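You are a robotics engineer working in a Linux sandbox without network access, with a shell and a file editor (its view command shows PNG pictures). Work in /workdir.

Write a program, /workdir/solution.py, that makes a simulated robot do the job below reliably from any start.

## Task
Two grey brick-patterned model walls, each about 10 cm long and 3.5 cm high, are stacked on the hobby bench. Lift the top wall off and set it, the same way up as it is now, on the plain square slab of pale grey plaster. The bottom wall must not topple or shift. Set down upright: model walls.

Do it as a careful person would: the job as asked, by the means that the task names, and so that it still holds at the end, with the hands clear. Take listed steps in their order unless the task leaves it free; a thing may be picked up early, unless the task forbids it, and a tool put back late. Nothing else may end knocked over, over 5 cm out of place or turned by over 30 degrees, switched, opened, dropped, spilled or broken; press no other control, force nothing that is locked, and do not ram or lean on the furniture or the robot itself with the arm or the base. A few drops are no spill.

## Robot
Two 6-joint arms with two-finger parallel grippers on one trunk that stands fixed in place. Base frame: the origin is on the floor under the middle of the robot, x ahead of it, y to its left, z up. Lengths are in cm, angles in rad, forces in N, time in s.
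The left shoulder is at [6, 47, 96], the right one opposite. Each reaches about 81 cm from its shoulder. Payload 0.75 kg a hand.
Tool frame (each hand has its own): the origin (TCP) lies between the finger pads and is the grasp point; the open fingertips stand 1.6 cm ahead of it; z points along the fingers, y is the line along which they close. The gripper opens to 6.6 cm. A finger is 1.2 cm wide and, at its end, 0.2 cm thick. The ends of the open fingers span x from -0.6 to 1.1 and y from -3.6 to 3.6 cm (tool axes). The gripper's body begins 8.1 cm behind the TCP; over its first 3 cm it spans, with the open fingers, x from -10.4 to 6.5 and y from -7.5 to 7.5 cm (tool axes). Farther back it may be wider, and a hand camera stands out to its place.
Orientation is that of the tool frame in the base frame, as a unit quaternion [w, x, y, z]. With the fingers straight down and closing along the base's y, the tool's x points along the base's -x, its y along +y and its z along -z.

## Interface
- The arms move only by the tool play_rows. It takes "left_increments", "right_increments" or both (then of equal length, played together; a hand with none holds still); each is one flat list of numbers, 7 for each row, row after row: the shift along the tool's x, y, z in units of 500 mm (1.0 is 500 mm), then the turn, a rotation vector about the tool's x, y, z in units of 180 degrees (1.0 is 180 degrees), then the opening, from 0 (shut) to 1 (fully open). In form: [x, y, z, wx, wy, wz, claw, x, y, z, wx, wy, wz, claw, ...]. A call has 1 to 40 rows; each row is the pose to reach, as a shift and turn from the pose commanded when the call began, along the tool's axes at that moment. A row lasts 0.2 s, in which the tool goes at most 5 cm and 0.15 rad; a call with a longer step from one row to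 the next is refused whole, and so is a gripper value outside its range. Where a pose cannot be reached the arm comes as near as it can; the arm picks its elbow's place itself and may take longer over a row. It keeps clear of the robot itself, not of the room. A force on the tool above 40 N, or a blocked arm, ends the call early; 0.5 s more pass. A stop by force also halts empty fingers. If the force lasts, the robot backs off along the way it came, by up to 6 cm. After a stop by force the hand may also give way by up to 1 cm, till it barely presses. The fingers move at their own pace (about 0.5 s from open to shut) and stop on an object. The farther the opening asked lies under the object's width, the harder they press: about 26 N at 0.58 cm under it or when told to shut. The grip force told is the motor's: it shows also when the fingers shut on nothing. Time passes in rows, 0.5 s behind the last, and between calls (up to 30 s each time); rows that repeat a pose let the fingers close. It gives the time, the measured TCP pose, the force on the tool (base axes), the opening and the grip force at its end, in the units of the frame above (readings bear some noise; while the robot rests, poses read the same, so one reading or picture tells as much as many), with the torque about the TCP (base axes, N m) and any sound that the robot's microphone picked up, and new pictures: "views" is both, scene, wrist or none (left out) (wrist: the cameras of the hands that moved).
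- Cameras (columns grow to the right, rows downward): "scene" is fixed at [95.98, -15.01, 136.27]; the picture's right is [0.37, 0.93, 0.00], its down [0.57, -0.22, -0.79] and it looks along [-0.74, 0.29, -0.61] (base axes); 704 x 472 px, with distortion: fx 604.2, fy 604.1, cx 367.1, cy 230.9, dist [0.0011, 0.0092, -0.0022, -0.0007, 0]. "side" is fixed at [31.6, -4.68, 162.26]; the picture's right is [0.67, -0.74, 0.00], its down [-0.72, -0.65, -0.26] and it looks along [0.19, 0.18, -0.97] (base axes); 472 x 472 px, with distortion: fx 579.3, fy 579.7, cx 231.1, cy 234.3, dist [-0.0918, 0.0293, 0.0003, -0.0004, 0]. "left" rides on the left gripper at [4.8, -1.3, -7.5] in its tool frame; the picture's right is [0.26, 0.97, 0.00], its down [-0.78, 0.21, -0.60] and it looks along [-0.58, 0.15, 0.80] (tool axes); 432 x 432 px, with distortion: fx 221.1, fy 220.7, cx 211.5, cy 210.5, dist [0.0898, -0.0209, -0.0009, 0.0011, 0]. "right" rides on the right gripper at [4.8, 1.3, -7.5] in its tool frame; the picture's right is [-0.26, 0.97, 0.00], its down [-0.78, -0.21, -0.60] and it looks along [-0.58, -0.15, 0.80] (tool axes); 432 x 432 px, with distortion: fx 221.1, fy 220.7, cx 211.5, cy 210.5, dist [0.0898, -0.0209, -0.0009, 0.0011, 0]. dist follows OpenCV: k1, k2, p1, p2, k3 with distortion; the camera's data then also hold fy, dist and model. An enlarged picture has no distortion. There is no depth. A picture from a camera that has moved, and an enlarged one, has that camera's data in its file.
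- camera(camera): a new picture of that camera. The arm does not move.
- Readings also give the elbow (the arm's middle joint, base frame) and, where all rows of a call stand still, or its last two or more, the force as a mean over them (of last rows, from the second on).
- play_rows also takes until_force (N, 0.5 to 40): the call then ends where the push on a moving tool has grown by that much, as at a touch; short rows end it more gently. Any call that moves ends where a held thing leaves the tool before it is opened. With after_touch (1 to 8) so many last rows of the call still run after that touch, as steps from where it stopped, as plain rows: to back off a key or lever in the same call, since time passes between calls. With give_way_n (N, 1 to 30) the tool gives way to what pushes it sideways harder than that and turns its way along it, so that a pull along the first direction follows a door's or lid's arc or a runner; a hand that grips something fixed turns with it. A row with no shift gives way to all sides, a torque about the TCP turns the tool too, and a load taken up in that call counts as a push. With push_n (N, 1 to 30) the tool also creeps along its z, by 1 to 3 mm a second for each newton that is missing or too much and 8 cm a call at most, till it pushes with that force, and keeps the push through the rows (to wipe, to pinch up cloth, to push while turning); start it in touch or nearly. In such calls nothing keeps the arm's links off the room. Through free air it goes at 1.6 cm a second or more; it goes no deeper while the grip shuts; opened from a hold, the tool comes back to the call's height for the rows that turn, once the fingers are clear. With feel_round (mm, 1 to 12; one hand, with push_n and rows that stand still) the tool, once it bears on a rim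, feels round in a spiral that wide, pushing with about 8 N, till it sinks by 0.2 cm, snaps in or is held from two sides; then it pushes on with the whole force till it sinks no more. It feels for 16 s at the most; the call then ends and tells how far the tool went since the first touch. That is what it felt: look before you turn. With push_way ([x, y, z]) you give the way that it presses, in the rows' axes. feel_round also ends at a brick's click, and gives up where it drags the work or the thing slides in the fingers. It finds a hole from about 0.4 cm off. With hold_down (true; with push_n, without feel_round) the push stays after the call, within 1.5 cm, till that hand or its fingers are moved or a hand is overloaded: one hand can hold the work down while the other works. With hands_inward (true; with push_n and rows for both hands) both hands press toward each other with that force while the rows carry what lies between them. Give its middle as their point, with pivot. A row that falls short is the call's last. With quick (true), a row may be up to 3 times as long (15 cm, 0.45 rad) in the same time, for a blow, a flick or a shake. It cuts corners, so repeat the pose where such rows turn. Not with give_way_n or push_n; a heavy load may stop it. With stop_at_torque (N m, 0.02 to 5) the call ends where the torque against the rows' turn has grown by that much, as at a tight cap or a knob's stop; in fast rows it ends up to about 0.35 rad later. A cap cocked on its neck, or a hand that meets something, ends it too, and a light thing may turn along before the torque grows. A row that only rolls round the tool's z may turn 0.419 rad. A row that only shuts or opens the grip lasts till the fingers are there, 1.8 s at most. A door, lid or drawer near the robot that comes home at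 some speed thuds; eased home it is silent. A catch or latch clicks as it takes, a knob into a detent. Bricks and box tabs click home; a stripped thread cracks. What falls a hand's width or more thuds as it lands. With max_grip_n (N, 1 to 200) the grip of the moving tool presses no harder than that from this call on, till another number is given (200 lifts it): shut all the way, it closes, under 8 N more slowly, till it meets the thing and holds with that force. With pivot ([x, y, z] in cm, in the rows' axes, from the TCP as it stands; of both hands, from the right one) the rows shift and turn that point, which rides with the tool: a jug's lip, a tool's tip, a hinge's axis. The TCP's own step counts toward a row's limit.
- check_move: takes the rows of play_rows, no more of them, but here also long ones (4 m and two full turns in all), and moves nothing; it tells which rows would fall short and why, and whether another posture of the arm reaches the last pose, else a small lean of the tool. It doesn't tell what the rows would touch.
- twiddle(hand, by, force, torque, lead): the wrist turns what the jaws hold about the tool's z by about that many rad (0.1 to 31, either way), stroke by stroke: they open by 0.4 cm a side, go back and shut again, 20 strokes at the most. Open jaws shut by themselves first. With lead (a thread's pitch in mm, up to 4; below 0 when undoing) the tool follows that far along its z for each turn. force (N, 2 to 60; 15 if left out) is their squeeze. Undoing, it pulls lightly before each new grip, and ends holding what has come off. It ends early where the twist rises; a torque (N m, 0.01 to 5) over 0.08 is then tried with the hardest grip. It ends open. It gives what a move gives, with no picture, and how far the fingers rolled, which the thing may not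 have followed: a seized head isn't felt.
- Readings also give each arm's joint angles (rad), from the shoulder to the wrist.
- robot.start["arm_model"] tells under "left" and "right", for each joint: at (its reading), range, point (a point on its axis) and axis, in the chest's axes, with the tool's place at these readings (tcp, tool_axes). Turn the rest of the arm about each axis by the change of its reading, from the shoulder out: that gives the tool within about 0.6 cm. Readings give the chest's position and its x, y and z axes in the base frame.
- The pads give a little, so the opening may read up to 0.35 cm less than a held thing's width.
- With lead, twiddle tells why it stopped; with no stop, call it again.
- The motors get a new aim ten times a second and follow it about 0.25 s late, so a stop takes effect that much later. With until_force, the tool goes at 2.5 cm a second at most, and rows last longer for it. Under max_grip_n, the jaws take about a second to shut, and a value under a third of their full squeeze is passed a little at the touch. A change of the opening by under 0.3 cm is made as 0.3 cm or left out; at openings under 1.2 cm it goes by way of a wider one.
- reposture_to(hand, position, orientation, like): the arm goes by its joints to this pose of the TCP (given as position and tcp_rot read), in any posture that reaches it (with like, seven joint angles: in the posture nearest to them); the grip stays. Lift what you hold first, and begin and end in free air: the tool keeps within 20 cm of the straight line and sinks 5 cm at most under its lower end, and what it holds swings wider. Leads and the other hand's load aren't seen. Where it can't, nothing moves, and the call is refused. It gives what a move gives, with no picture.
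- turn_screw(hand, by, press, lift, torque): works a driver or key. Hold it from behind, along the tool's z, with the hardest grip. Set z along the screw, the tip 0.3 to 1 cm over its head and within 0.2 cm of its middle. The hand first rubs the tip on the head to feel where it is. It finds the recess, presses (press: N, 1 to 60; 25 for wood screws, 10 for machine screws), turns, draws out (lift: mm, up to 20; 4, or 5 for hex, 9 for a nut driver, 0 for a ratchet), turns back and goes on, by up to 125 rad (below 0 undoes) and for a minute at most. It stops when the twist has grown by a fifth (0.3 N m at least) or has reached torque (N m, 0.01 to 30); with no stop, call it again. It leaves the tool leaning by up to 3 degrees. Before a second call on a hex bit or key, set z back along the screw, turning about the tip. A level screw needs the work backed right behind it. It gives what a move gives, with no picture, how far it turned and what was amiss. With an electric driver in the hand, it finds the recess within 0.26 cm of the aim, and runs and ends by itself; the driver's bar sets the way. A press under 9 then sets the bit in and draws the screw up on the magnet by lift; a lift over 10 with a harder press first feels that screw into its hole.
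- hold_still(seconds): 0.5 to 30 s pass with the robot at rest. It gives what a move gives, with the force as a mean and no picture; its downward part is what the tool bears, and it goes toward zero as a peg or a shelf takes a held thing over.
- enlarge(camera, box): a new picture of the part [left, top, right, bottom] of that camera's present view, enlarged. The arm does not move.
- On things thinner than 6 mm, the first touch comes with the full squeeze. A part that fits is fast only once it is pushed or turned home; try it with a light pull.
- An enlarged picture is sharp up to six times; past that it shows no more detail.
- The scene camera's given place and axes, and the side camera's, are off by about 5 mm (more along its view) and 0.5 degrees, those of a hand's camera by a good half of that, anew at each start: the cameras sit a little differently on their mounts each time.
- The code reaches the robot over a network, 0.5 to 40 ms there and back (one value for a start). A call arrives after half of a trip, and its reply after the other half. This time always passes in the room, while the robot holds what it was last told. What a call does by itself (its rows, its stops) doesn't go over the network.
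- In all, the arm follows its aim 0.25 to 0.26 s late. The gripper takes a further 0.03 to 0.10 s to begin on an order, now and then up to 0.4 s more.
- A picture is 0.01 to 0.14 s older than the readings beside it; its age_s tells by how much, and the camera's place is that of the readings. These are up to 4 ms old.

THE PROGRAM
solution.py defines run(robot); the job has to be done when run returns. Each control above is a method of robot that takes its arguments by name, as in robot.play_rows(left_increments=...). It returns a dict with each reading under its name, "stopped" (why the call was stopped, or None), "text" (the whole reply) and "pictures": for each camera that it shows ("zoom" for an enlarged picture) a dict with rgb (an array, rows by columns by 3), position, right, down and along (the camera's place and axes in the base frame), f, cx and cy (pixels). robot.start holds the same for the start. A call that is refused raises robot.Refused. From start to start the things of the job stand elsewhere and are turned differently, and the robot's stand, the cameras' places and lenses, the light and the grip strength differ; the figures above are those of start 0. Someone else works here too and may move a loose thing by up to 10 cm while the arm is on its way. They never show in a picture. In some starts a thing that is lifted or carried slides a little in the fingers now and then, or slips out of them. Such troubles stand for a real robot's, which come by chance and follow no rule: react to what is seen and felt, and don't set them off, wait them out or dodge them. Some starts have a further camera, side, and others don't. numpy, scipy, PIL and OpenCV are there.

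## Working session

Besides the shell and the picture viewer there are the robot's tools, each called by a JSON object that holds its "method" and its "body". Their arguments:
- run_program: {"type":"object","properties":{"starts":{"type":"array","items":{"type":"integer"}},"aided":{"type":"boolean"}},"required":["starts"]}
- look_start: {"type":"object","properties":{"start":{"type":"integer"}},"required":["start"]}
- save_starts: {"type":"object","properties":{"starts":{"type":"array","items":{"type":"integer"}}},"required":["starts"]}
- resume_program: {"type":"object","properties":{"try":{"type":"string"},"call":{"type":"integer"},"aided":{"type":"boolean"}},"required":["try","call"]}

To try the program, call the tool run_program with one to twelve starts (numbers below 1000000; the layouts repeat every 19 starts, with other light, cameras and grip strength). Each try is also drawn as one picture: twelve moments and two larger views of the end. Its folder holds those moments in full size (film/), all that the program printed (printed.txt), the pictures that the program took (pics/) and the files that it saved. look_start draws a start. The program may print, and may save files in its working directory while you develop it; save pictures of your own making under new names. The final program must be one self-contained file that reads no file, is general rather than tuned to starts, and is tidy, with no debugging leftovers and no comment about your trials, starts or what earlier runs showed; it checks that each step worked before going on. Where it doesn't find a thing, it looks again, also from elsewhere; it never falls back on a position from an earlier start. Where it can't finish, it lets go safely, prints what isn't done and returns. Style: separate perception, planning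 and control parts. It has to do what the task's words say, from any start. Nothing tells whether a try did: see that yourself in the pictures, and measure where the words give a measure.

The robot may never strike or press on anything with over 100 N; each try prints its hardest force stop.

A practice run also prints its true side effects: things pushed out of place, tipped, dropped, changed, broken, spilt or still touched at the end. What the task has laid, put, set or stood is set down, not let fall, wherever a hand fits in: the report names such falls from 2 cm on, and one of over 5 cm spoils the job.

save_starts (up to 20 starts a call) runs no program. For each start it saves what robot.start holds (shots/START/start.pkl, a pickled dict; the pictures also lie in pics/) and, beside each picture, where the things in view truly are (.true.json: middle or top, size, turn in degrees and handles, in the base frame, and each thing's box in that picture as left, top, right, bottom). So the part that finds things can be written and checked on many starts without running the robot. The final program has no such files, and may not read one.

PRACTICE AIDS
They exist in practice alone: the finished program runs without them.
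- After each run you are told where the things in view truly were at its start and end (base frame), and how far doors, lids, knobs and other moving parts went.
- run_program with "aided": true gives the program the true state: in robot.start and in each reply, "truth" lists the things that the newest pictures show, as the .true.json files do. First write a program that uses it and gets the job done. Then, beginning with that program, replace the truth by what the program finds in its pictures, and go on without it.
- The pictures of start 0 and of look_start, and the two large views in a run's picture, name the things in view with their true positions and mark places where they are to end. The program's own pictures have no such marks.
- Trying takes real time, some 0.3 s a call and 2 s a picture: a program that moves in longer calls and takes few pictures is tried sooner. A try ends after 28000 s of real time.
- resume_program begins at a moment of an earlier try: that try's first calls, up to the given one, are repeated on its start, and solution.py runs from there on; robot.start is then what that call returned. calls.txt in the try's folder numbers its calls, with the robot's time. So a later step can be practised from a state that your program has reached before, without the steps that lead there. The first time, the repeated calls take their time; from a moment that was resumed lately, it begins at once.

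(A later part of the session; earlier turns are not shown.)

{"method": "run_program", "body": {"starts": [4,5,8,10,11,12,13,14,15,16,17,18], "aided": true}}

```text
start 4: the program ran to its end; ended at 54 s after 32 calls; force stops 0; side effects: none; picture: runs/009_start4/film.png
truly, at the start (base frame, cm): model wall middle [58.0, 7.0, 85.4], turned -90.0 degrees; plaster model base middle [65.1, -11.2, 80.9], turned -128.0 degrees; model wall middle [58.0, 7.0, 81.8], turned -90.0 degrees; dice tower middle [57.5, 79.5, 88.5], turned 0.0 degrees; game cartridge middle [70.8, 85.0, 84.2], turned -90.0 degrees; dime middle [54.3, 102.9, 80.5], turned 44.0 degrees; arcade token middle [58.1, 101.3, 80.5], turned -48.0 degrees
truly, at the end (base frame, cm): model wall middle [65.6, -11.3, 83.6], turned -122.0 degrees; plaster model base middle [65.1, -11.2, 80.9], turned -128.0 degrees; model wall middle [58.0, 6.9, 81.8], turned -92.0 degrees
truly, parts that move: teal gamepad left thumb stick turns from 0 (shut) to 20 (open) degrees: -0 at the start, -0 to -0 on the way, -0 at the end
grasp right far False tilt 60 off 0.7 skew -24

start 5: the program ran to its end; ended at 35 s after 25 calls; force stops 1, the hardest at 40 N; side effects: model wall is still touched; picture: runs/009_start5/film.png
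truly, at the start (base frame, cm): model wall middle [67.2, 15.0, 85.4], turned -90.0 degrees; plaster model base middle [58.6, -2.8, 80.9], turned 174.0 degrees; model wall middle [67.2, 15.0, 81.8], turned -90.0 degrees; dice tower middle [57.5, 79.5, 88.5], turned 0.0 degrees; nickel middle [52.9, 98.5, 80.5], turned 111.0 degrees; quarter middle [56.5, 97.9, 80.5], turned 19.0 degrees; dime middle [54.3, 102.9, 80.5], turned 44.0 degrees
truly, at the end (base frame, cm): model wall middle [67.7, 14.5, 88.1], turned -70.0 degrees; plaster model base middle [58.6, -2.8, 80.9], turned 174.0 degrees; model wall middle [67.3, 15.0, 81.8], turned -87.0 degrees; robot figure middle [80.0, 16.5, 83.0], turned -90.0 degrees; print tray middle [80.0, 16.5, 80.6], turned -90.0 degrees; golem figure middle [80.0, 10.0, 82.6], turned -90.0 degrees; owl figure middle [80.0, 23.0, 82.9], turned -90.0 degrees; die middle [77.5, 2.0, 80.8], turned -90.0 degrees; rechargeable battery middle [77.4, 34.5, 83.0], turned -90.0 degrees; die middle [78.5, -3.0, 80.8], turned -70.0 degrees; rechargeable battery middle [77.4, 38.5, 83.0], turned -90.0 degrees; alkaline battery middle [81.6, 38.5, 83.0], turned -90.0 degrees; die middle [77.5, -8.0, 80.8], turned -50.0 degrees; battery rack middle [79.5, 40.5, 80.9], turned -90.0 degrees; paint pot middle [91.0, 0.0, 82.5], turned -90.0 degrees; alkaline battery middle [81.6, 42.5, 83.0], turned -90.0 degrees
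grasp left far True tilt 48 off 0.7 skew 19
setback the left arm stopped: stopped in row 4 (left hand): the force on the tool passed its limit at 40 N (the readings are from after the stop); the commanded pose is now the measured one

start 8: the program ran to its end; ended at 107 s after 65 calls; force stops 0; side effects: none; picture: runs/009_start8/film.png
truly, at the start (base frame, cm): model wall middle [58.0, 16.1, 85.4], turned -90.0 degrees; plaster model base middle [65.9, -8.0, 80.9], turned 100.0 degrees; model wall middle [58.0, 16.1, 81.8], turned -90.0 degrees; dice tower middle [57.5, 69.5, 88.5], turned 0.0 degrees; nickel middle [52.9, 88.5, 80.5], turned 111.0 degrees; quarter middle [56.5, 87.9, 80.5], turned 19.0 degrees; dime middle [54.3, 92.9, 80.5], turned 44.0 degrees; quarter middle [52.7, 95.9, 80.5], turned -23.0 degrees; coin dish middle [55.5, 93.5, 80.6], turned -90.0 degrees; arcade token middle [58.1, 91.3, 80.5], turned -48.0 degrees; arcade token middle [56.9, 95.1, 80.5], turned -115.0 degrees; quarter middle [53.3, 99.3, 80.5], turned -90.0 degrees; arcade token middle [57.5, 98.5, 80.5], turned 178.0 degrees; game cartridge middle [70.8, 75.0, 84.2], turned -90.0 degrees
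truly, at the end (base frame, cm): model wall middle [66.0, -7.9, 83.6], turned -145.0 degrees; plaster model base middle [65.9, -8.0, 80.9], turned 100.0 degrees; model wall middle [58.0, 16.1, 81.8], turned -90.0 degrees; dice tower middle [57.5, 69.5, 88.5], turned 0.0 degrees
grasp left far True tilt 45 off 0.0 skew 0
grasp right far True tilt 45 off 0.0 skew -9

start 10: the program ran to its end; ended at 103 s after 64 calls; force stops 0; side effects: none; picture: runs/009_start10/film.png
truly, at the start (base frame, cm): model wall middle [58.0, 12.7, 85.4], turned -90.0 degrees; plaster model base middle [58.1, -12.4, 80.9], turned -3.0 degrees; model wall middle [58.0, 12.7, 81.8], turned -90.0 degrees; art brush middle [75.0, -8.5, 80.5], turned -82.0 degrees; palette with green paint middle [76.5, -30.0, 80.4], turned -90.0 degrees; die middle [77.5, 12.0, 80.8], turned -90.0 degrees
truly, at the end (base frame, cm): model wall middle [58.2, -12.2, 83.6], turned 3.0 degrees; plaster model base middle [58.1, -12.4, 80.9], turned -3.0 degrees; model wall middle [58.0, 12.7, 81.8], turned -90.0 degrees; badge middle [58.5, -68.7, 80.7], turned -90.0 degrees
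truly, parts that move: resin curing box door turns from 0 (shut) to 120 (open) degrees: 0 at the start, 0 to 0 on the way, 0 at the end; resin curing box time dial turns from 0 (shut) to 120 (open) degrees: 0 at the start, 0 to 0 on the way, 0 at the end; resin curing box start button slides from 0 (shut) to 3 (open) mm: -0 at the start, -0 to -0 on the way, -0 at the end; teal gamepad left thumb stick turns from 0 (shut) to 20 (open) degrees: -0 at the start, -0 to -0 on the way, -0 at the end; teal gamepad left stick base turns from 0 (shut) to 20 (open) degrees: 0 at the start, 0 to 0 on the way, 0 at the end
grasp left far True tilt 45 off 0.0 skew 0
grasp right far False tilt 45 off 0.0 skew 9

start 11: the program ran to its end; ended at 56 s after 34 calls; force stops 0; side effects: none; picture: runs/009_start11/film.png
truly, at the start (base frame, cm): model wall middle [58.0, 23.7, 85.4], turned -90.0 degrees; plaster model base middle [59.8, 1.5, 80.9], turned 156.0 degrees; model wall middle [58.0, 23.7, 81.8], turned -90.0 degrees
truly, at the end (base frame, cm): model wall middle [60.0, 1.5, 83.6], turned -56.0 degrees; plaster model base middle [59.8, 1.5, 80.9], turned 156.0 degrees; model wall middle [58.0, 23.7, 81.8], turned -90.0 degrees
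grasp left far True tilt 42 off 0.0 skew 0

start 12: the program ran to its end; ended at 59 s after 36 calls; force stops 0; side effects: none; picture: runs/009_start12/film.png
truly, at the start (base frame, cm): model wall middle [58.0, 3.4, 85.4], turned -90.0 degrees; plaster model base middle [64.2, -19.3, 80.9], turned 21.0 degrees; model wall middle [58.0, 3.4, 81.8], turned -90.0 degrees; dice tower middle [57.5, 79.5, 88.5], turned 0.0 degrees; nickel middle [52.9, 98.5, 80.5], turned 111.0 degrees; quarter middle [56.5, 97.9, 80.5], turned 19.0 degrees; game cartridge middle [70.8, 85.0, 84.2], turned -90.0 degrees; dime middle [54.3, 102.9, 80.5], turned 44.0 degrees; arcade token middle [58.1, 101.3, 80.5], turned -48.0 degrees; coin dish middle [55.5, 103.5, 80.6], turned -90.0 degrees; game disc middle [78.2, 68.0, 86.5], turned -90.0 degrees; game cartridge middle [75.3, 85.0, 84.2], turned -90.0 degrees
truly, at the end (base frame, cm): model wall middle [64.3, -19.5, 83.6], turned -126.0 degrees; plaster model base middle [64.2, -19.3, 80.9], turned 21.0 degrees; model wall middle [58.0, 3.4, 81.8], turned -91.0 degrees
truly, parts that move: teal gamepad left thumb stick turns from 0 (shut) to 20 (open) degrees: -0 at the start, -0 to -0 on the way, -0 at the end; teal gamepad right thumb stick turns from 0 (shut) to 20 (open) degrees: -0 at the start, -0 to -0 on the way, -0 at the end; teal gamepad battery button slides from 0 (shut) to 2 (open) mm: -0 at the start, -0 to -0 on the way, -0 at the end; orange gamepad left thumb stick turns from 0 (shut) to 20 (open) degrees: -0 at the start, -0 to -0 on the way, -0 at the end
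grasp right far False tilt 57 off 0.7 skew -15

start 13: the program ran to its end; ended at 58 s after 35 calls; force stops 0; side effects: none; picture: runs/009_start13/film.png
truly, at the start (base frame, cm): model wall middle [58.0, 5.0, 85.4], turned -90.0 degrees; plaster model base middle [60.7, -20.2, 80.9], turned 114.0 degrees; model wall middle [58.0, 5.0, 81.8], turned -90.0 degrees; dice tower middle [57.5, 84.5, 88.5], turned 0.0 degrees; nickel middle [52.9, 103.5, 80.5], turned 111.0 degrees; game cartridge middle [70.8, 90.0, 84.2], turned -90.0 degrees
truly, at the end (base frame, cm): model wall middle [61.0, -20.2, 83.6], turned -113.0 degrees; plaster model base middle [60.7, -20.2, 80.9], turned 114.0 degrees; model wall middle [58.0, 5.0, 81.8], turned -91.0 degrees
grasp right far False tilt 57 off 0.7 skew -19

start 14: the program ran to its end; ended at 54 s after 31 calls; force stops 0; side effects: none; picture: runs/009_start14/film.png
truly, at the start (base frame, cm): model wall middle [53.9, 10.0, 85.4], turned -90.0 degrees; plaster model base middle [58.6, -10.6, 80.9], turned -23.0 degrees; model wall middle [53.9, 10.0, 81.8], turned -90.0 degrees; robot figure middle [80.0, 11.5, 83.0], turned -90.0 degrees; owl figure middle [80.0, 18.0, 82.9], turned -90.0 degrees; rechargeable battery middle [77.4, 29.5, 83.0], turned -90.0 degrees; print tray middle [80.0, 11.5, 80.6], turned -90.0 degrees; golem figure middle [80.0, 5.0, 82.6], turned -90.0 degrees; art brush middle [75.0, -23.5, 80.5], turned -82.0 degrees; die middle [77.5, -3.0, 80.8], turned -90.0 degrees; rechargeable battery middle [77.4, 33.5, 83.0], turned -90.0 degrees
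truly, at the end (base frame, cm): model wall middle [58.8, -10.8, 83.6], turned -40.0 degrees; plaster model base middle [58.6, -10.6, 80.9], turned -23.0 degrees; model wall middle [53.9, 10.0, 81.8], turned -90.0 degrees
grasp left far True tilt 54 off 2.1 skew 0

start 15: the program ran to its end; ended at 52 s after 32 calls; force stops 0; side effects: none; picture: runs/009_start15/film.png
truly, at the start (base frame, cm): model wall middle [58.0, 12.8, 85.4], turned -90.0 degrees; plaster model base middle [55.4, 0.0, 80.9], turned 177.0 degrees; model wall middle [58.0, 12.8, 81.8], turned -90.0 degrees
truly, at the end (base frame, cm): model wall middle [55.6, 0.2, 83.6], turned -56.0 degrees; plaster model base middle [55.4, 0.0, 80.9], turned 177.0 degrees; model wall middle [58.0, 12.8, 81.8], turned -90.0 degrees
grasp left far True tilt 42 off 0.0 skew 0

start 16: the program ran to its end; ended at 105 s after 66 calls; force stops 0; side effects: none; picture: runs/009_start16/film.png
truly, at the start (base frame, cm): model wall middle [63.1, 10.0, 85.4], turned -90.0 degrees; plaster model base middle [64.7, -19.4, 80.9], turned -159.0 degrees; model wall middle [63.1, 10.0, 81.8], turned -90.0 degrees; dice tower middle [57.5, 74.5, 88.5], turned 0.0 degrees; dime middle [54.3, 97.9, 80.5], turned 44.0 degrees; coin dish middle [55.5, 98.5, 80.6], turned -90.0 degrees; game cartridge middle [70.8, 80.0, 84.2], turned -90.0 degrees; arcade token middle [56.9, 100.1, 80.5], turned -115.0 degrees; game cartridge middle [75.3, 80.0, 84.2], turned -90.0 degrees; arcade token middle [57.5, 103.5, 80.5], turned 178.0 degrees
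truly, at the end (base frame, cm): model wall middle [64.8, -19.3, 83.6], turned -132.0 degrees; plaster model base middle [64.7, -19.4, 80.9], turned -159.0 degrees; model wall middle [63.1, 10.0, 81.8], turned -90.0 degrees
truly, parts that move: teal gamepad left thumb stick turns from 0 (shut) to 20 (open) degrees: -0 at the start, -0 to -0 on the way, -0 at the end
grasp left far True tilt 48 off 0.7 skew 9
not seen
not seen
grasp right far True tilt 45 off 0.0 skew -9

start 17: the program ran to its end; ended at 109 s after 68 calls; force stops 0; side effects: none; picture: runs/009_start17/film.png
truly, at the start (base frame, cm): model wall middle [58.0, 14.9, 85.4], turned -90.0 degrees; plaster model base middle [64.3, -12.9, 80.9], turned -18.0 degrees; model wall middle [58.0, 14.9, 81.8], turned -90.0 degrees; dice tower middle [57.5, 69.5, 88.5], turned 0.0 degrees; nickel middle [52.9, 88.5, 80.5], turned 111.0 degrees; quarter middle [56.5, 87.9, 80.5], turned 19.0 degrees; dime middle [54.3, 92.9, 80.5], turned 44.0 degrees; quarter middle [52.7, 95.9, 80.5], turned -23.0 degrees; coin dish middle [55.5, 93.5, 80.6], turned -90.0 degrees; arcade token middle [58.1, 91.3, 80.5], turned -48.0 degrees; arcade token middle [56.9, 95.1, 80.5], turned -115.0 degrees; quarter middle [53.3, 99.3, 80.5], turned -90.0 degrees; game cartridge middle [70.8, 75.0, 84.2], turned -90.0 degrees; arcade token middle [57.5, 98.5, 80.5], turned 178.0 degrees
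truly, at the end (base frame, cm): model wall middle [64.3, -12.9, 83.6], turned -131.0 degrees; plaster model base middle [64.3, -12.9, 80.9], turned -18.0 degrees; model wall middle [58.0, 14.9, 81.8], turned -90.0 degrees
grasp left far True tilt 36 off 0.0 skew 0
grasp right far True tilt 45 off 0.0 skew 0

start 18: the program ran to its end; ended at 57 s after 33 calls; force stops 0; side effects: none; picture: runs/009_start18/film.png
truly, at the start (base frame, cm): model wall middle [53.7, 10.0, 85.4], turned -90.0 degrees; plaster model base middle [60.4, -13.8, 80.9], turned -164.0 degrees; model wall middle [53.7, 10.0, 81.8], turned -90.0 degrees; dice tower middle [57.5, 74.5, 88.5], turned 0.0 degrees; nickel middle [52.9, 93.5, 80.5], turned 111.0 degrees; quarter middle [56.5, 92.9, 80.5], turned 19.0 degrees; dime middle [54.3, 97.9, 80.5], turned 44.0 degrees; arcade token middle [58.1, 96.3, 80.5], turned -48.0 degrees; coin dish middle [55.5, 98.5, 80.6], turned -90.0 degrees; quarter middle [52.7, 100.9, 80.5], turned -23.0 degrees; game cartridge middle [70.8, 80.0, 84.2], turned -90.0 degrees
truly, at the end (base frame, cm): model wall middle [60.5, -14.0, 83.6], turned -118.0 degrees; plaster model base middle [60.4, -13.8, 80.9], turned -164.0 degrees; model wall middle [53.7, 10.0, 81.8], turned -91.0 degrees
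grasp right far False tilt 57 off 0.7 skew -19
```

```bash
cd /workdir && ls && ls src dev runs && wc -l src/* dev/*.py && cat build.sh && cat src/a_geometry.py src/b_view.py
```

```text
build.sh
dev
pics
runs
sheet_scene0.png
sheet_scene1.png
sheet_side.jpg
shots
solution.py
src
start0
summary.py
v.png
dev:
colours.py
debug.py
explore1.py
explore2.py
explore3.py
fing0.py
fingfit.py
head.py
kin.py
leads.py
lib.py
noise.py
plot2.py
reach.py
sheet.py
show_search.py
t1.py
t2.py
test_chain.py
test_hand.py
test_map.py
test_plan.py
test_search.py

runs:
002_start3
003_start3
003_start5
004_start0
004_start1
004_start10
004_start15
004_start3
004_start6
004_start7
004_start9
007_start0
007_start3
008_start0
008_start1
008_start2
008_start5
008_start6
008_start7
009_start10
009_start11
009_start12
009_start13
009_start14
009_start15
009_start16
009_start17
009_start18
009_start4
009_start5
009_start8

src:
a_geometry.py
b_view.py
c_find.py
d_world.py
e_plan.py
f_arm.py
g_job.py
  243 src/a_geometry.py
  137 src/b_view.py
  230 src/c_find.py
   18 src/d_world.py
  171 src/e_plan.py
  186 src/f_arm.py
  165 src/g_job.py
   20 dev/colours.py
   59 dev/debug.py
   39 dev/explore1.py
   13 dev/explore2.py
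   30 dev/explore3.py
   13 dev/fing0.py
   68 dev/fingfit.py
   18 dev/head.py
   32 dev/kin.py
    9 dev/leads.py
   29 dev/lib.py
   15 dev/noise.py
   17 dev/plot2.py
   23 dev/reach.py
    7 dev/sheet.py
    8 dev/show_search.py
   12 dev/t1.py
   16 dev/t2.py
   10 dev/test_chain.py
   17 dev/test_hand.py
   12 dev/test_map.py
   20 dev/test_plan.py
   19 dev/test_search.py
 1656 total
#!/bin/bash
# ./build.sh        -> practice build with logging;  ./build.sh final -> plain program
cd /workdir
if [ "$1" = final ]; then cat src/*.py > solution.py; else cat src/*.py dev/debug.py > solution.py; fi
python3 -c "import ast;ast.parse(open('solution.py').read())"
"""Lift the top model wall off the stack and stand it on the plaster slab.

The fixed cameras find the things, a hand camera measures them against the
fingers, and the wall is carried level, close over the bench.  Where no one
arm reaches both places, one arm stands the wall on a clear spot of the bench
and the other takes it from there.  Lengths are in cm, angles in rad.
"""
from dataclasses import dataclass, replace
from functools import cached_property
from itertools import product

import cv2
import numpy as np
from scipy.spatial.transform import Rotation

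BENCH_Z = 80.0
WALL_SIZE = np.array([10.0, 2.2, 3.6])
SLAB_SIZE = np.array([9.0, 9.0, 1.8])
BRICK_LENGTH, BRICK_HEIGHT = 2.0, 1.2
FULL_OPENING = 6.6
AHEAD, LEFT, UP = np.eye(3)


# ================================================================== geometry

def turn(vector):
    """Rotation matrix (or a stack of them) of a rotation vector."""
    return Rotation.from_rotvec(vector).as_matrix()


def turn_of(matrix):
    return Rotation.from_matrix(matrix).as_rotvec()


def about(axis, angle):
    """Rotation matrix about a unit axis; an array of angles gives an array of matrices."""
    skew = np.cross(np.eye(3), axis)
    angle = np.asarray(angle, float)[..., None, None]
    return np.eye(3) + np.sin(angle) * skew + (1 - np.cos(angle)) * (skew @ skew)


def unit(vectors):
    return vectors / np.maximum(np.linalg.norm(vectors, axis=-1, keepdims=True), 1e-9)


def wrap(angle, period=2 * np.pi):
    return (angle + period / 2) % period - period / 2


@dataclass(frozen=True, eq=False)
class Pose:
    """A frame, or an array of frames: its origin, and its axes as the columns of a matrix."""
    origin: np.ndarray
    axes: np.ndarray

    @staticmethod
    def level(origin, heading):
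        return Pose(np.array(origin, float), about(UP, heading))

    def __matmul__(self, other):
        return Pose(self.origin + (self.axes @ other.origin[..., None])[..., 0], self.axes @ other.axes)

    def __getitem__(self, index):
        return Pose(self.origin[index], self.axes[index])

    def inverse(self):
        return Pose(-self.origin @ self.axes, self.axes.T)

    def place(self, points):
        if self.origin.ndim == 1:
            return points @ self.axes.T + self.origin
        return points @ np.swapaxes(self.axes, -1, -2) + self.origin[..., None, :]

    def local(self, points):
        return (points - self.origin) @ self.axes

    def shifted(self, shift):
        return Pose(self.origin + shift, self.axes)

    def toward(self, other, share):
        return Pose(self.origin + share * (other.origin - self.origin),
                    turn(share * turn_of(other.axes @ self.axes.T)) @ self.axes)

    def apart(self, other):
        """Distance and angle to another pose."""
        return (np.linalg.norm(other.origin - self.origin),
                np.linalg.norm(turn_of(other.axes @ self.axes.T)))

    @property
    def heading(self):
        return np.arctan2(self.axes[..., 1, 0], self.axes[..., 0, 0])

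    @property
    def lean(self):
        return np.arccos(np.clip(self.axes[2, 2], -1.0, 1.0))


STILL = Pose(np.zeros(3), np.eye(3))


@dataclass(frozen=True, eq=False)
class Block:
    """A box with rounded edges: a wall, the stack of both, or the slab."""
    pose: Pose
    size: np.ndarray
    rounding: float
    bricks: bool

    @staticmethod
    def wall(x=0.0, y=0.0, heading=0.0, foot=BENCH_Z, storeys=1):
        size = WALL_SIZE * [1, 1, storeys]
        return Block(Pose.level([x, y, foot + size[2] / 2], heading), size, 0.15, True)

    @staticmethod
    def slab(x=0.0, y=0.0, heading=0.0):
        return Block(Pose.level([x, y, BENCH_Z + SLAB_SIZE[2] / 2], heading), SLAB_SIZE, 0.3, False)

    def moved(self, motion):
        return replace(self, pose=motion @ self.pose)

    def at(self, pose):
        return replace(self, pose=pose)

    @property
    def top(self):
        return self.corners()[:, 2].max()

    def corners(self):
        return self.pose.place(np.array(list(product((-0.5, 0.5), repeat=3))) * self.size)

    def distance(self, points):
        """How far points lie outside the block."""
        beyond = np.abs(self.pose.local(points)) - self.size / 2
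        return np.linalg.norm(np.maximum(beyond, 0.0), axis=-1)

    def in_line(self, eye, points, margin=0.0):
        """Whether the lines of sight from the eye through the points meet the block."""
        start = self.pose.local(eye)
        rays = self.pose.local(points) - start
        rays = np.where(np.abs(rays) < 1e-9, 1e-9, rays)
        half = self.size / 2 + margin
        a, b = (-half - start) / rays, (half - start) / rays
        enter, leave = np.minimum(a, b).max(-1), np.maximum(a, b).min(-1)
        return (enter < leave) & (leave > 0)

    def outline(self, eye, spacing):
        """Points on the edges with their tangents and outward normals, and the angle of view that
        each stands for (0 off the silhouette).  The eye may be an array of shape (n, 1, 3)."""
        core = self.size / 2 - self.rounding
        points, pieces, first, second = [], [], [], []
        for k, s1, s2 in product(range(3), (-1, 1), (-1, 1)):
            along, n1, n2 = np.roll(np.eye(3), -k, axis=0) * [[1], [s1], [s2]]
            count = max(3, int(round(self.size[k] / spacing)))
            for share in (np.arange(count) + 0.5) / count * 2 - 1:
                points.append((along * share + n1 + n2) * core)
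                pieces.append(along * self.size / count), first.append(n1), second.append(n2)
        points, pieces, first, second = map(np.array, (points, pieces, first, second))
        sight = self.pose.local(eye) - points
        a, b = (sight * first).sum(-1, keepdims=True), (sight * second).sum(-1, keepdims=True)
        normals = unit(np.abs(b) * first + np.abs(a) * second)
        back = self.pose.axes.T
        return (self.pose.place(points + self.rounding * normals), unit(pieces) @ back,
                normals @ back, (a * b < 0)[..., 0] * angle_of_view(pieces, sight))

    def joints(self, eye, spacing):
        """Points on the mortar joints that face the eye, with their tangents, the angle of view
        that each stands for and the step to the next joint."""
        half = self.size / 2
        face = half - self.rounding / 3
        x, y, z = np.eye(3)
        lines = [(x * at + z * side * face[2], y, z * side, x * BRICK_LENGTH)
                 for at, side in product(np.arange(BRICK_LENGTH - half[0], half[0] - 0.1, BRICK_LENGTH), (-1, 1))]
        for at, side in product(np.arange(BRICK_HEIGHT - half[2], half[2] - 0.1, BRICK_HEIGHT), (-1, 1)):
            lines.append((z * at + x * side * face[0], y, x * side, z * BRICK_HEIGHT))
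            lines.append((z * at + y * side * face[1], x, y * side, z * BRICK_HEIGHT))
        rows, eye = [], self.pose.local(eye)
        for middle, along, outward, pitch in lines if self.bricks else []:
            if unit(eye - middle) @ outward > 0.15:
                span = half @ along - 0.35
                count = min(10, int(2 * span / spacing) + 2)
                rows += [(middle + at * along, along * 2 * (half @ along) / count, pitch)
                         for at in np.linspace(-span, span, count)]
        points, pieces, pitches = np.reshape(rows, (-1, 3, 3)).transpose(1, 0, 2)
        back = self.pose.axes.T
        return self.pose.place(points), unit(pieces) @ back, angle_of_view(pieces, eye - points), pitches @ back


def angle_of_view(pieces, sights):
    return np.linalg.norm(np.cross(pieces, sights), axis=-1) / (sights * sights).sum(-1)


class Chain:
    """Kinematics of one arm, with the lengths taken from the robot's model of it.
    The six joints are: yaw, shoulder, elbow, forearm roll, wrist pitch, hand roll."""
    MOVING = [0, 1, 3, 4, 5, 6]

    def __init__(self, start, side):
        model = start["arm_model"][side]
        shoulder, elbow, wrist = np.array(model["point"])[[1, 3, 5]]
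        self.shoulder = shoulder + start["chest position"]
        self.upper, self.fore, self.hand = np.linalg.norm(
            [elbow - shoulder, wrist - elbow, model["tcp"] - wrist], axis=1)
        self.sign = np.sign(model["axis"][0][2])
        upper = (elbow - shoulder) @ about(UP, self.sign * model["at"][0])
        self.crook = np.arctan2(upper[0], upper[2]) - model["at"][1]
        self.limits = np.array(model["range"])[self.MOVING]

    def wrist(self, tool):
        return tool.origin - self.hand * tool.axes[..., 2]

    def slack(self, tool):
        """How much farther the arm could stretch with the tool in this pose."""
        return self.upper + self.fore - np.linalg.norm(self.wrist(tool) - self.shoulder, axis=-1)

    def drawn_in(self, tool, slack):
        """The pose, moved toward the shoulder if need be so that this much slack is left."""
        outward = unit((self.wrist(tool) - self.shoulder) * [1, 1, 0])
        while self.slack(tool) < slack and (self.wrist(tool) - self.shoulder) @ outward > 1:
            tool = tool.shifted(-0.02 * outward)
        return tool

    def joints(self, tool):
        x, y, z = np.moveaxis(self.wrist(tool) - self.shoulder, -1, 0)
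        span = np.minimum(np.sqrt(x * x + y * y + z * z), self.upper + self.fore - 1e-6)
        heading, slope = np.arctan2(y, x), np.arctan2(np.hypot(x, y), z)
        excess = (self.upper ** 2 - self.fore ** 2) / span
        upper = slope - np.arccos((span + excess) / (2 * self.upper)) - self.crook
        fore = slope + np.arccos((span - excess) / (2 * self.fore))
        hand = about(LEFT, -fore) @ about(UP, -heading) @ tool.axes
        return np.stack([self.sign * heading, upper, fore - upper,
                         self.sign * np.arctan2(hand[..., 1, 2], hand[..., 0, 2]),
                         np.arccos(np.clip(hand[..., 2, 2], -1, 1)),
                         self.sign * np.arctan2(hand[..., 2, 1], -hand[..., 2, 0])], -1)

    def elbow(self, joints):
        axes = about(UP, self.sign * joints[0]) @ about(LEFT, joints[1] + self.crook)
        return self.shoulder + self.upper * axes[:, 2]

    def tool(self, joints):
        yaw, shoulder, elbow, roll, pitch, spin = joints
        fore = about(UP, self.sign * yaw) @ about(LEFT, shoulder + elbow)
        axes = fore @ about(UP, self.sign * roll) @ about(LEFT, pitch) @ about(UP, self.sign * spin)
        return Pose(self.elbow(joints) + self.fore * fore[:, 2] + self.hand * axes[:, 2], axes)
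# ================================================================ perception

class View:
    """A picture with its camera, and the colour measures that the fits use."""

    def __init__(self, picture, camera=None):
        axes = np.column_stack([picture["right"], picture["down"], picture["along"]])
        self.camera = camera or Pose(np.array(picture["position"], float), axes)
        self.focal = np.array([picture["f"], picture.get("fy", picture["f"])], float)
        self.centre = np.array([picture["cx"], picture["cy"]], float)
        self.dist = np.array(picture.get("dist", np.zeros(5)), float)
        self.rgb = cv2.GaussianBlur(np.asarray(picture["rgb"], np.float32), (0, 0), 0.6)
        self.bright = self.rgb.mean(2)
        self.chroma = self.rgb[..., 0] - self.rgb[..., 2]
        self.open = np.ones(self.bright.shape, np.uint8)

    @property
    def eye(self):
        return self.camera.origin

    def project(self, points):
        """Pixels of points; far outside the picture for what the lens can't see."""
        local = self.camera.local(points)
        x, y = np.moveaxis(local[..., :2] / np.maximum(local[..., 2:], 0.05), -1, 0)
        k1, k2, p1, p2, k3 = self.dist
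        r2 = x * x + y * y
        bent = np.minimum(r2, 2.0)
        radial = 1 + bent * (k1 + bent * (k2 + bent * k3))
        flat = np.stack([x * radial + 2 * p1 * x * y + p2 * (r2 + 2 * x * x),
                         y * radial + 2 * p2 * x * y + p1 * (r2 + 2 * y * y)], -1)
        return np.clip(flat * self.focal + self.centre, -5000, 5000)

    def pixel_size(self, points):
        return np.maximum(self.camera.local(points)[..., 2:], 0.5) / self.focal[0]

    @staticmethod
    def read(image, pixels):
        """Values of an image at pixels, 0 outside it."""
        count = int(np.prod(pixels.shape[:-1]))
        grid = np.zeros((count // 1024 + 1, 1024, 2), np.float32)
        grid.reshape(-1, 2)[:count] = pixels.reshape(-1, 2)
        values = cv2.remap(image, grid, None, cv2.INTER_LINEAR)
        return values.reshape(-1, *image.shape[2:])[:count].reshape(pixels.shape[:-1] + image.shape[2:])

    def sees(self, pixels):
        inside = ((pixels > 1) & (pixels < np.array(self.open.shape[::-1]) - 2)).all(-1)
        return inside & (self.read(self.open, pixels) > 0)

    def hide(self, points, margin=3):
        """Leave out the part of the picture that the hull of these points covers."""
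        hull = cv2.convexHull(np.round(self.project(points)).astype(np.int32))
        cv2.fillConvexPoly(self.open, hull, 0)
        cv2.polylines(self.open, [hull], True, 0, 2 * margin)

    def wood(self):
        """Brightness and chroma of the bare bench in this picture."""
        pixels = self.project(np.mgrid[52:74:0.7, -50:50:0.7, BENCH_Z:BENCH_Z + 1].reshape(3, -1).T)
        pixels = pixels[self.sees(pixels)]
        bright, chroma = self.read(self.bright, pixels), self.read(self.chroma, pixels)
        timber = (chroma > 0.35 * bright) & (bright > 60)
        if timber.sum() < 20:
            return 160.0, 100.0
        return np.median(bright[timber]), np.median(chroma[timber])

    def greyness(self):
        """1 where a pixel has the colour of plaster, 0 on wood and on what is black."""
        bright, chroma = self.wood()
        shade = self.bright / bright
        limit = np.interp(shade, [0.2, 0.5, 1.2, 1.45], [0.2, 0.44, 0.48, 0.25])
        pale = np.clip((limit - self.chroma / chroma) / 0.16 + 0.5, 0, 1)
        return (pale * np.clip((shade - 0.15) / 0.1, 0, 1)).astype(np.float32)

    def grooves(self):
        """1 on thin dark lines, such as mortar joints, and 0 elsewhere."""
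        around = cv2.morphologyEx(self.bright, cv2.MORPH_CLOSE, np.ones((11, 11), np.uint8))
        return np.clip(((around - self.bright) / (around + 15) - 0.04) / 0.1, 0, 1)

    def find_edges(self, points, tangents, normals, reach, kind):
        """Look along each normal, up to `reach` pixels, for an edge of the given kind.
        Returns its offset in pixels and how clear it is (0 to 1)."""
        size = self.pixel_size(points)
        steps = np.arange(-np.ceil(reach) - 2, np.ceil(reach) + 2.1, 0.5)
        across = points[:, None] + (normals * size)[:, None] * steps[:, None]
        pixels = self.project(across[:, None] + (tangents * size)[:, None, None] * np.array([-1.2, 0, 1.2])[:, None, None])
        colour = self.read(self.rgb, pixels).mean(1)
        seen = self.sees(pixels).all(1)
        bright, chroma = colour.mean(-1), colour[..., 0] - colour[..., 2]
        level = (bright * seen).sum(1, keepdims=True) / np.maximum(seen.sum(1, keepdims=True), 1) + 15
        rise = (bright[:, 5:-1] - bright[:, 1:-5]) / level
        if kind == "joint":
            answer = 2 * (np.minimum(bright[:, 6:], bright[:, :-6]) - bright[:, 3:-3]) / level
        elif kind == "finger":
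            answer = rise
        else:
            answer = np.hypot(np.maximum(chroma[:, 5:-1] - chroma[:, 1:-5], 0) / level * 1.5, 0.4 * rise)
        steps, valid = steps[3:-3], seen[:, 6:] & seen[:, :-6]
        near = np.exp(-0.5 * (steps / reach) ** 2) * (np.abs(steps) <= reach)
        best = np.clip(np.argmax(answer * near * valid, 1), 1, len(steps) - 2)
        rows = np.arange(len(points))
        before, peak, after = (answer[rows, best + k] for k in (-1, 0, 1))
        shift = np.clip(0.5 * (after - before) / np.maximum(2 * peak - before - after, 1e-6), -1, 1)
        usable = valid[rows, best - 1] & valid[rows, best + 1] & valid[:, len(steps) // 2]
        return steps[best] + 0.5 * shift, np.clip((peak - 0.02) / 0.2, 0, 1) * usable


def small_motion(vector, pivot):
    """The motion that shifts by a vector's first three numbers and turns about a pivot by its last three."""
    axes = turn(vector[..., 3:])
    return Pose(pivot + vector[..., :3] - axes @ pivot, axes)


def align(view, marks, pivot, spread, start=None, reaches=(6, 4, 3, 2.5, 2, 2)):
    """Find the small motion that lays a model's edges on those in the picture.

    marks(motion, reach) gives the model's points, their normals, the offset and clarity
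    of the edge found at each, and the length in pixels that each stands for.  Spread is
    the covariance of the motion.  Returns its vector and the share of the edges found.
    """
    vector = np.zeros(6) if start is None else np.array(start, float)
    stiffness = np.linalg.inv(spread)
    agreed = 0.0
    for reach in reaches:
        points, normals, offsets, clarity, lengths = marks(small_motion(vector, pivot), reach)
        if len(points) < 8:
            return vector, 0.0
        rows = np.hstack([normals, np.cross(points - pivot - vector[:3], normals)]) / view.pixel_size(points)
        step = np.zeros(6)
        for scale in (0.6 * reach, 0.4 * reach, max(0.25 * reach, 0.7), max(0.2 * reach, 0.7)):
            misses = offsets - rows @ step
            trust = 0.3 * clarity * np.minimum(lengths / 4, 2) / (1 + (misses / scale) ** 2)
            step = np.linalg.solve(rows.T @ (rows * trust[:, None]) + stiffness,
                                   rows.T @ (trust * offsets) - stiffness @ vector)
        vector = vector + step
        agreed = np.average((np.abs(offsets - rows @ step) < 0.75 * reach) & (clarity > 0.1), weights=lengths)
    return vector, agreed
```

```bash
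cd /workdir && cat src/c_find.py src/d_world.py
```

```text
# The edge of a finger as the hand camera sees it: tool x, distance outward from the pad, tool z.
FINGER_EDGE = np.array([[1.29, 1.48, -0.97], [0.76, 0.10, 1.82], [-0.25, 0.06, 1.72], [-1.55, 0.42, -1.97]])


def finger_edges(opening):
    return [(FINGER_EDGE + [0, opening / 2, 0]) * [1, side, 1] for side in (-1, 1)]


def calibrate_mount(picture, mount, opening):
    """Correct a hand camera's pose in the tool frame by where it sees the fingers.
    Returns the pose and the share of the fingers' edges that was found."""
    view = View(picture, mount)
    points, tangents, outward = [], [], []
    for edge in finger_edges(opening):
        for a, b, count in zip(edge, edge[1:], (12, 4, 12)):
            for share in np.arange(1, count + 1) / (count + 1):
                points.append(a + share * (b - a)), tangents.append(unit(b - a))
                outward.append(points[-1] - edge.mean(0))
    points, tangents = np.array(points), np.array(tangents)

    def marks(motion, reach):
        at, along = motion.place(points), tangents @ motion.axes.T
        normals = unit(np.cross(along, at - view.eye))
        normals *= np.sign((normals * outward).sum(1, keepdims=True))
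        return (at, normals, *view.find_edges(at, along, normals, reach, "finger"), np.full(len(at), 4.0))

    spread = np.diag([0.3] * 3 + [0.005] * 3) ** 2
    vector, agreed = align(view, marks, view.eye, spread, reaches=(18, 14, 10, 6, 3, 2, 2))
    return small_motion(vector, view.eye).inverse() @ mount, agreed


def hide_fingers(view, tool, opening):
    for edge in finger_edges(opening):
        roots = edge[[0, 3]] + 0.8 * (edge[[0, 3]] - edge[[1, 2]])
        view.hide(tool.place(np.vstack([edge, roots])))


def outline_contrast(view, grey, block, others, motions, margin, bright=None):
    """For each motion of the block, how much greyer it is just inside its outline than outside.
    Given the picture's brightness, a step in that counts too."""
    eyes = np.einsum("nji,nj->ni", motions.axes, view.eye - motions.origin)[:, None]
    points, _, normals, rim = block.outline(eyes, 1.4 if bright is None else 0.9)
    step = normals * margin * np.linalg.norm(points - eyes, axis=-1, keepdims=True) / view.focal[0]
    inner, outer = (view.project(motions.place(points + side * step)) for side in (-1, 1))
    valid = view.sees(inner) & view.sees(outer)
    within = view.read(grey, inner)
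    contrast = within - view.read(grey, outer)
    for other in others:
        contrast = np.where(other.in_line(eyes, points + step), 0.5 * within, contrast)
    if bright is not None:
        a, b = view.read(bright, inner), view.read(bright, outer)
        contrast = contrast + 0.4 * within * np.minimum(np.abs(a - b) / (a + b + 30) / 0.12, 1)
    return (np.where(valid, contrast, 0.3) * rim).sum(1) / np.maximum(rim.sum(1), 1e-6)


def joint_contrast(view, grey, grooves, block, motions):
    """For each motion of the block, how clearly the picture shows grooves between plain grey bricks."""
    points, _, angles, pitches = block.joints(view.eye, 0.6)
    if not len(points):
        return 0.0
    on, before, after = (view.project(motions.place(points + share * pitches)) for share in (0.0, -0.5, 0.5))
    bricks = np.minimum(view.read(grey, before), view.read(grey, after))
    contrast = view.read(grooves, on) - np.maximum(view.read(grooves, before), view.read(grooves, after))
    return np.average(bricks * (0.2 + contrast), axis=1, weights=angles)


def block_marks(view, block, others):
    """The function that `align` needs for a block: its silhouette and its joints."""
    spacing = float(np.clip(6 * view.pixel_size(block.pose.origin)[0], 0.25, 1.0))

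    def marks(motion, reach):
        moved = block.moved(motion)
        points, tangents, normals, angles = moved.outline(view.eye, spacing)
        used = (angles > 0) & view.sees(view.project(points))
        points, tangents, normals, angles = points[used], tangents[used], normals[used], angles[used]
        offsets, clarity = view.find_edges(points, tangents, normals, reach, "rim")
        for other in others:
            outside = points + 3 * normals * view.pixel_size(points)
            angles = np.where(other.moved(motion).in_line(view.eye, outside, 0.2), 0.4 * angles, angles)
        found = [(points, normals, offsets, clarity, angles * view.focal[0])]
        points, tangents, angles, pitches = moved.joints(view.eye, spacing)
        normals = unit(np.cross(tangents, points - view.eye))
        gaps = np.abs((normals * pitches).sum(1)) / view.pixel_size(points)[:, 0]
        used = (gaps > max(2.5 * reach, 6)) & view.sees(view.project(points))
        points, tangents, normals = points[used], tangents[used], normals[used]
        offsets, clarity = view.find_edges(points, tangents, normals, reach, "joint")
        found.append((points, normals, offsets, clarity, angles[used] * view.focal[0]))
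        return tuple(np.concatenate(part) for part in zip(*found))

    return marks


def doubt(shift, angle, heading, lever):
    """Covariance of a block's motion: a shift, a turn about a point `lever` short of
    its middle, and a turn of its own about the vertical."""
    effect = np.eye(6)
    effect[:3, 3:] = np.cross(np.eye(3), lever).T
    spread = effect @ np.diag([shift] * 3 + [angle] * 3) ** 2 @ effect.T
    spread[5, 5] += heading ** 2
    return spread


def measure(view, block, others, spread):
    """The pose of a block that lies within `spread` of where it is expected.
    Returns the motion that brings it there and the share of its edges that was found."""
    pivot, stiffness = block.pose.origin, np.linalg.inv(spread)
    images = view.greyness(), view.bright, view.grooves()

    def merit(vectors, margin):
        motions = small_motion(vectors, pivot)
        grey, bright, grooves = (cv2.GaussianBlur(image, (0, 0), 0.6 * margin) for image in images)
        return (outline_contrast(view, grey, block, others, motions, margin, bright)
                + joint_contrast(view, grey, np.minimum(grooves * margin / 2, 1), block, motions)
                - 0.006 * ((vectors @ stiffness) * vectors).sum(1))

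    random = np.random.default_rng(0)
    mean, scatter = np.zeros(6), 1.5 * spread
    for margin in (9, 7, 5, 4, 3, 2.5, 2):
        vectors = random.multivariate_normal(mean, scatter, 800)
        best = vectors[np.argsort(-merit(vectors, margin))[:30]]
        mean, scatter = best.mean(0), 1.5 * np.cov(best.T) + 0.002 * spread
    marks = block_marks(view, block, others)
    vectors, agreed = map(np.array, zip(*(align(view, marks, pivot, spread, start) for start in (mean, best[0], None))))
    choice = np.argmax(agreed + merit(vectors, 2.5))
    return small_motion(vectors[choice], pivot), agreed[choice]


def slide_doubt(wall, contact):
    """Covariance of a held wall's motion: it may slide between the pads and pivot on them."""
    axes, lever = wall.pose.axes, wall.pose.origin - contact
    effect = np.block([[axes, np.cross(axes.T, lever).T], [np.zeros((3, 3)), axes]])
    return effect @ np.diag([0.5, 0.06, 0.7, 0.015, 0.12, 0.015]) ** 2 @ effect.T


def body_points(block):
    shares = np.array(list(product(np.linspace(-0.4, 0.4, 5), repeat=3)))
    return block.pose.place(shares * block.size)


def search(view, model, region):
    """Places in a region of the bench where a fixed camera's picture looks like the
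    model (a block at x = y = 0), as (score, block), the best first."""
    grey = view.greyness()
    (x0, x1), (y0, y1) = region
    spots = np.mgrid[x0:x1:0.7, y0:y1:0.7, 0:1].reshape(3, -1).T
    spots = spots[view.read(grey, view.project(spots + model.pose.origin)) > 0.5]
    if not len(spots):
        return []
    period = np.pi / 2 if model.size[0] == model.size[1] else np.pi
    headings = np.arange(0, period - 0.01, np.pi / 16)
    soft, margin = cv2.GaussianBlur(grey, (0, 0), 1.5), 0.55 / view.pixel_size(spots.mean(0) + model.pose.origin)[0]
    scores = np.array([outline_contrast(view, soft, model, [], Pose.level(spots, np.full(len(spots), heading)), margin)
                       for heading in headings])
    found = []
    for _ in range(5):
        h, s = np.unravel_index(np.argmax(scores), scores.shape)
        if scores[h, s] < 0.3:
            break
        block, agreed = settle_on_bench(view, model.moved(Pose.level(spots[s], headings[h])))
        found.append((likeness(view, grey, block, agreed), block))
        scores[:, np.linalg.norm(spots - spots[s], axis=1) < 4.0] = 0
    return sorted(found, key=lambda item: -item[0])


def settle_on_bench(view, block, others=()):
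    """Refine the place and heading of a block in a fixed camera's picture."""
    spread = np.diag([1.0, 1.0, 1e-3, 1e-4, 1e-4, 0.2]) ** 2
    vector, agreed = align(view, block_marks(view, block, others), block.pose.origin, spread)
    return block.moved(small_motion(vector, block.pose.origin)), agreed


def likeness(view, grey, block, agreed):
    """0 to 1: how well the picture shows a grey thing with this block's outline.
    The slab must also be pale and plain."""
    pixels = view.project(body_points(block))
    seen = view.sees(pixels)
    if seen.mean() < 0.4:
        return 0.0
    rim = outline_contrast(view, grey, block, [], STILL[None], 2.0)[0]
    score = view.read(grey, pixels[seen]).mean() * (rim + agreed) / 2
    if block.bricks:
        return score
    top = block.pose.place(np.mgrid[-3.5:3.6:0.5, -3.5:3.6:0.5, 0:1].reshape(3, -1).T + UP * block.size[2] / 2)
    pixels = view.project(top)
    level = view.read(view.bright, pixels[view.sees(pixels)])
    if len(level) < 30:
        return 0.0
    pale = np.clip((np.median(level) / view.wood()[0] - 0.65) / 0.25, 0, 1)
    plain = np.clip((0.16 - np.mean(np.abs(level / np.median(level) - 1))) / 0.08, 0, 1)
    return pale * plain * (score + 0.5) / 1.5


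class ClearBench:
    """A map of how far each place on the bench is from its edge and from other things."""
    CELL = 0.5
    CORNER = np.array([36.0, -60.0])
    SHAPE = (100, 240)

    def __init__(self, sightings):
        """Each sighting is a view and the known blocks that stand in it."""
        cells = np.indices(self.SHAPE).transpose(1, 2, 0) * self.CELL + self.CORNER
        points = np.dstack([cells, np.full(self.SHAPE, BENCH_Z)])
        bare, taken = np.zeros(self.SHAPE, bool), np.zeros(self.SHAPE, bool)
        for view, blocks in sightings:
            pixels = view.project(points)
            seen = view.sees(pixels)
            for block in blocks:
                seen &= ~block.in_line(view.eye, points, 0.8)
            red, green, blue = np.moveaxis(view.read(view.rgb, pixels), -1, 0)
            bright, chroma = view.wood()
            hue = (red - green) / np.maximum(red - blue, 1)
            coloured = seen & (view.read(view.greyness(), pixels) < 0.5) & (red > 0.4 * bright)
            middle = coloured & (cells[..., 0] > 56) & (cells[..., 0] < 72) & (red - blue > 0.7 * chroma)
            if middle.sum() < 50:
                continue
            glare = (red + green + blue) / 3 > 1.1 * bright
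            timber = seen & glare | coloured & (np.abs(hue - np.median(hue[middle])) < 0.1)
            bare |= timber
            taken |= seen & ~timber
        bare = cv2.morphologyEx(bare.astype(np.uint8), cv2.MORPH_OPEN, np.ones((7, 7), np.uint8))
        top = np.zeros(self.SHAPE, np.uint8)
        if bare.any():
            cv2.fillConvexPoly(top, cv2.convexHull(cv2.findNonZero(bare)), 1)
        clutter = cv2.morphologyEx((taken & (bare == 0)).astype(np.uint8), cv2.MORPH_OPEN, np.ones((2, 2), np.uint8))
        self.room = cv2.distanceTransform(top & (1 - clutter), cv2.DIST_L2, 5) * self.CELL

    def at(self, points):
        return View.read(self.room, ((points[..., :2] - self.CORNER) / self.CELL)[..., ::-1])




class World:
    """Where the things are believed to be."""

    def __init__(self, stack, slab, bench):
        self.slab, self.bench = slab, bench
        self.set_stack(stack)

    def set_stack(self, stack):
        x, y, heading = *stack.pose.origin[:2], stack.pose.heading
        self.base = Block.wall(x, y, heading)
        self.wall = Block.wall(x, y, heading, self.base.top)
        self.stacked = True

    @property
    def stack(self):
        return Block.wall(*self.base.pose.origin[:2], self.base.pose.heading, storeys=2)
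```

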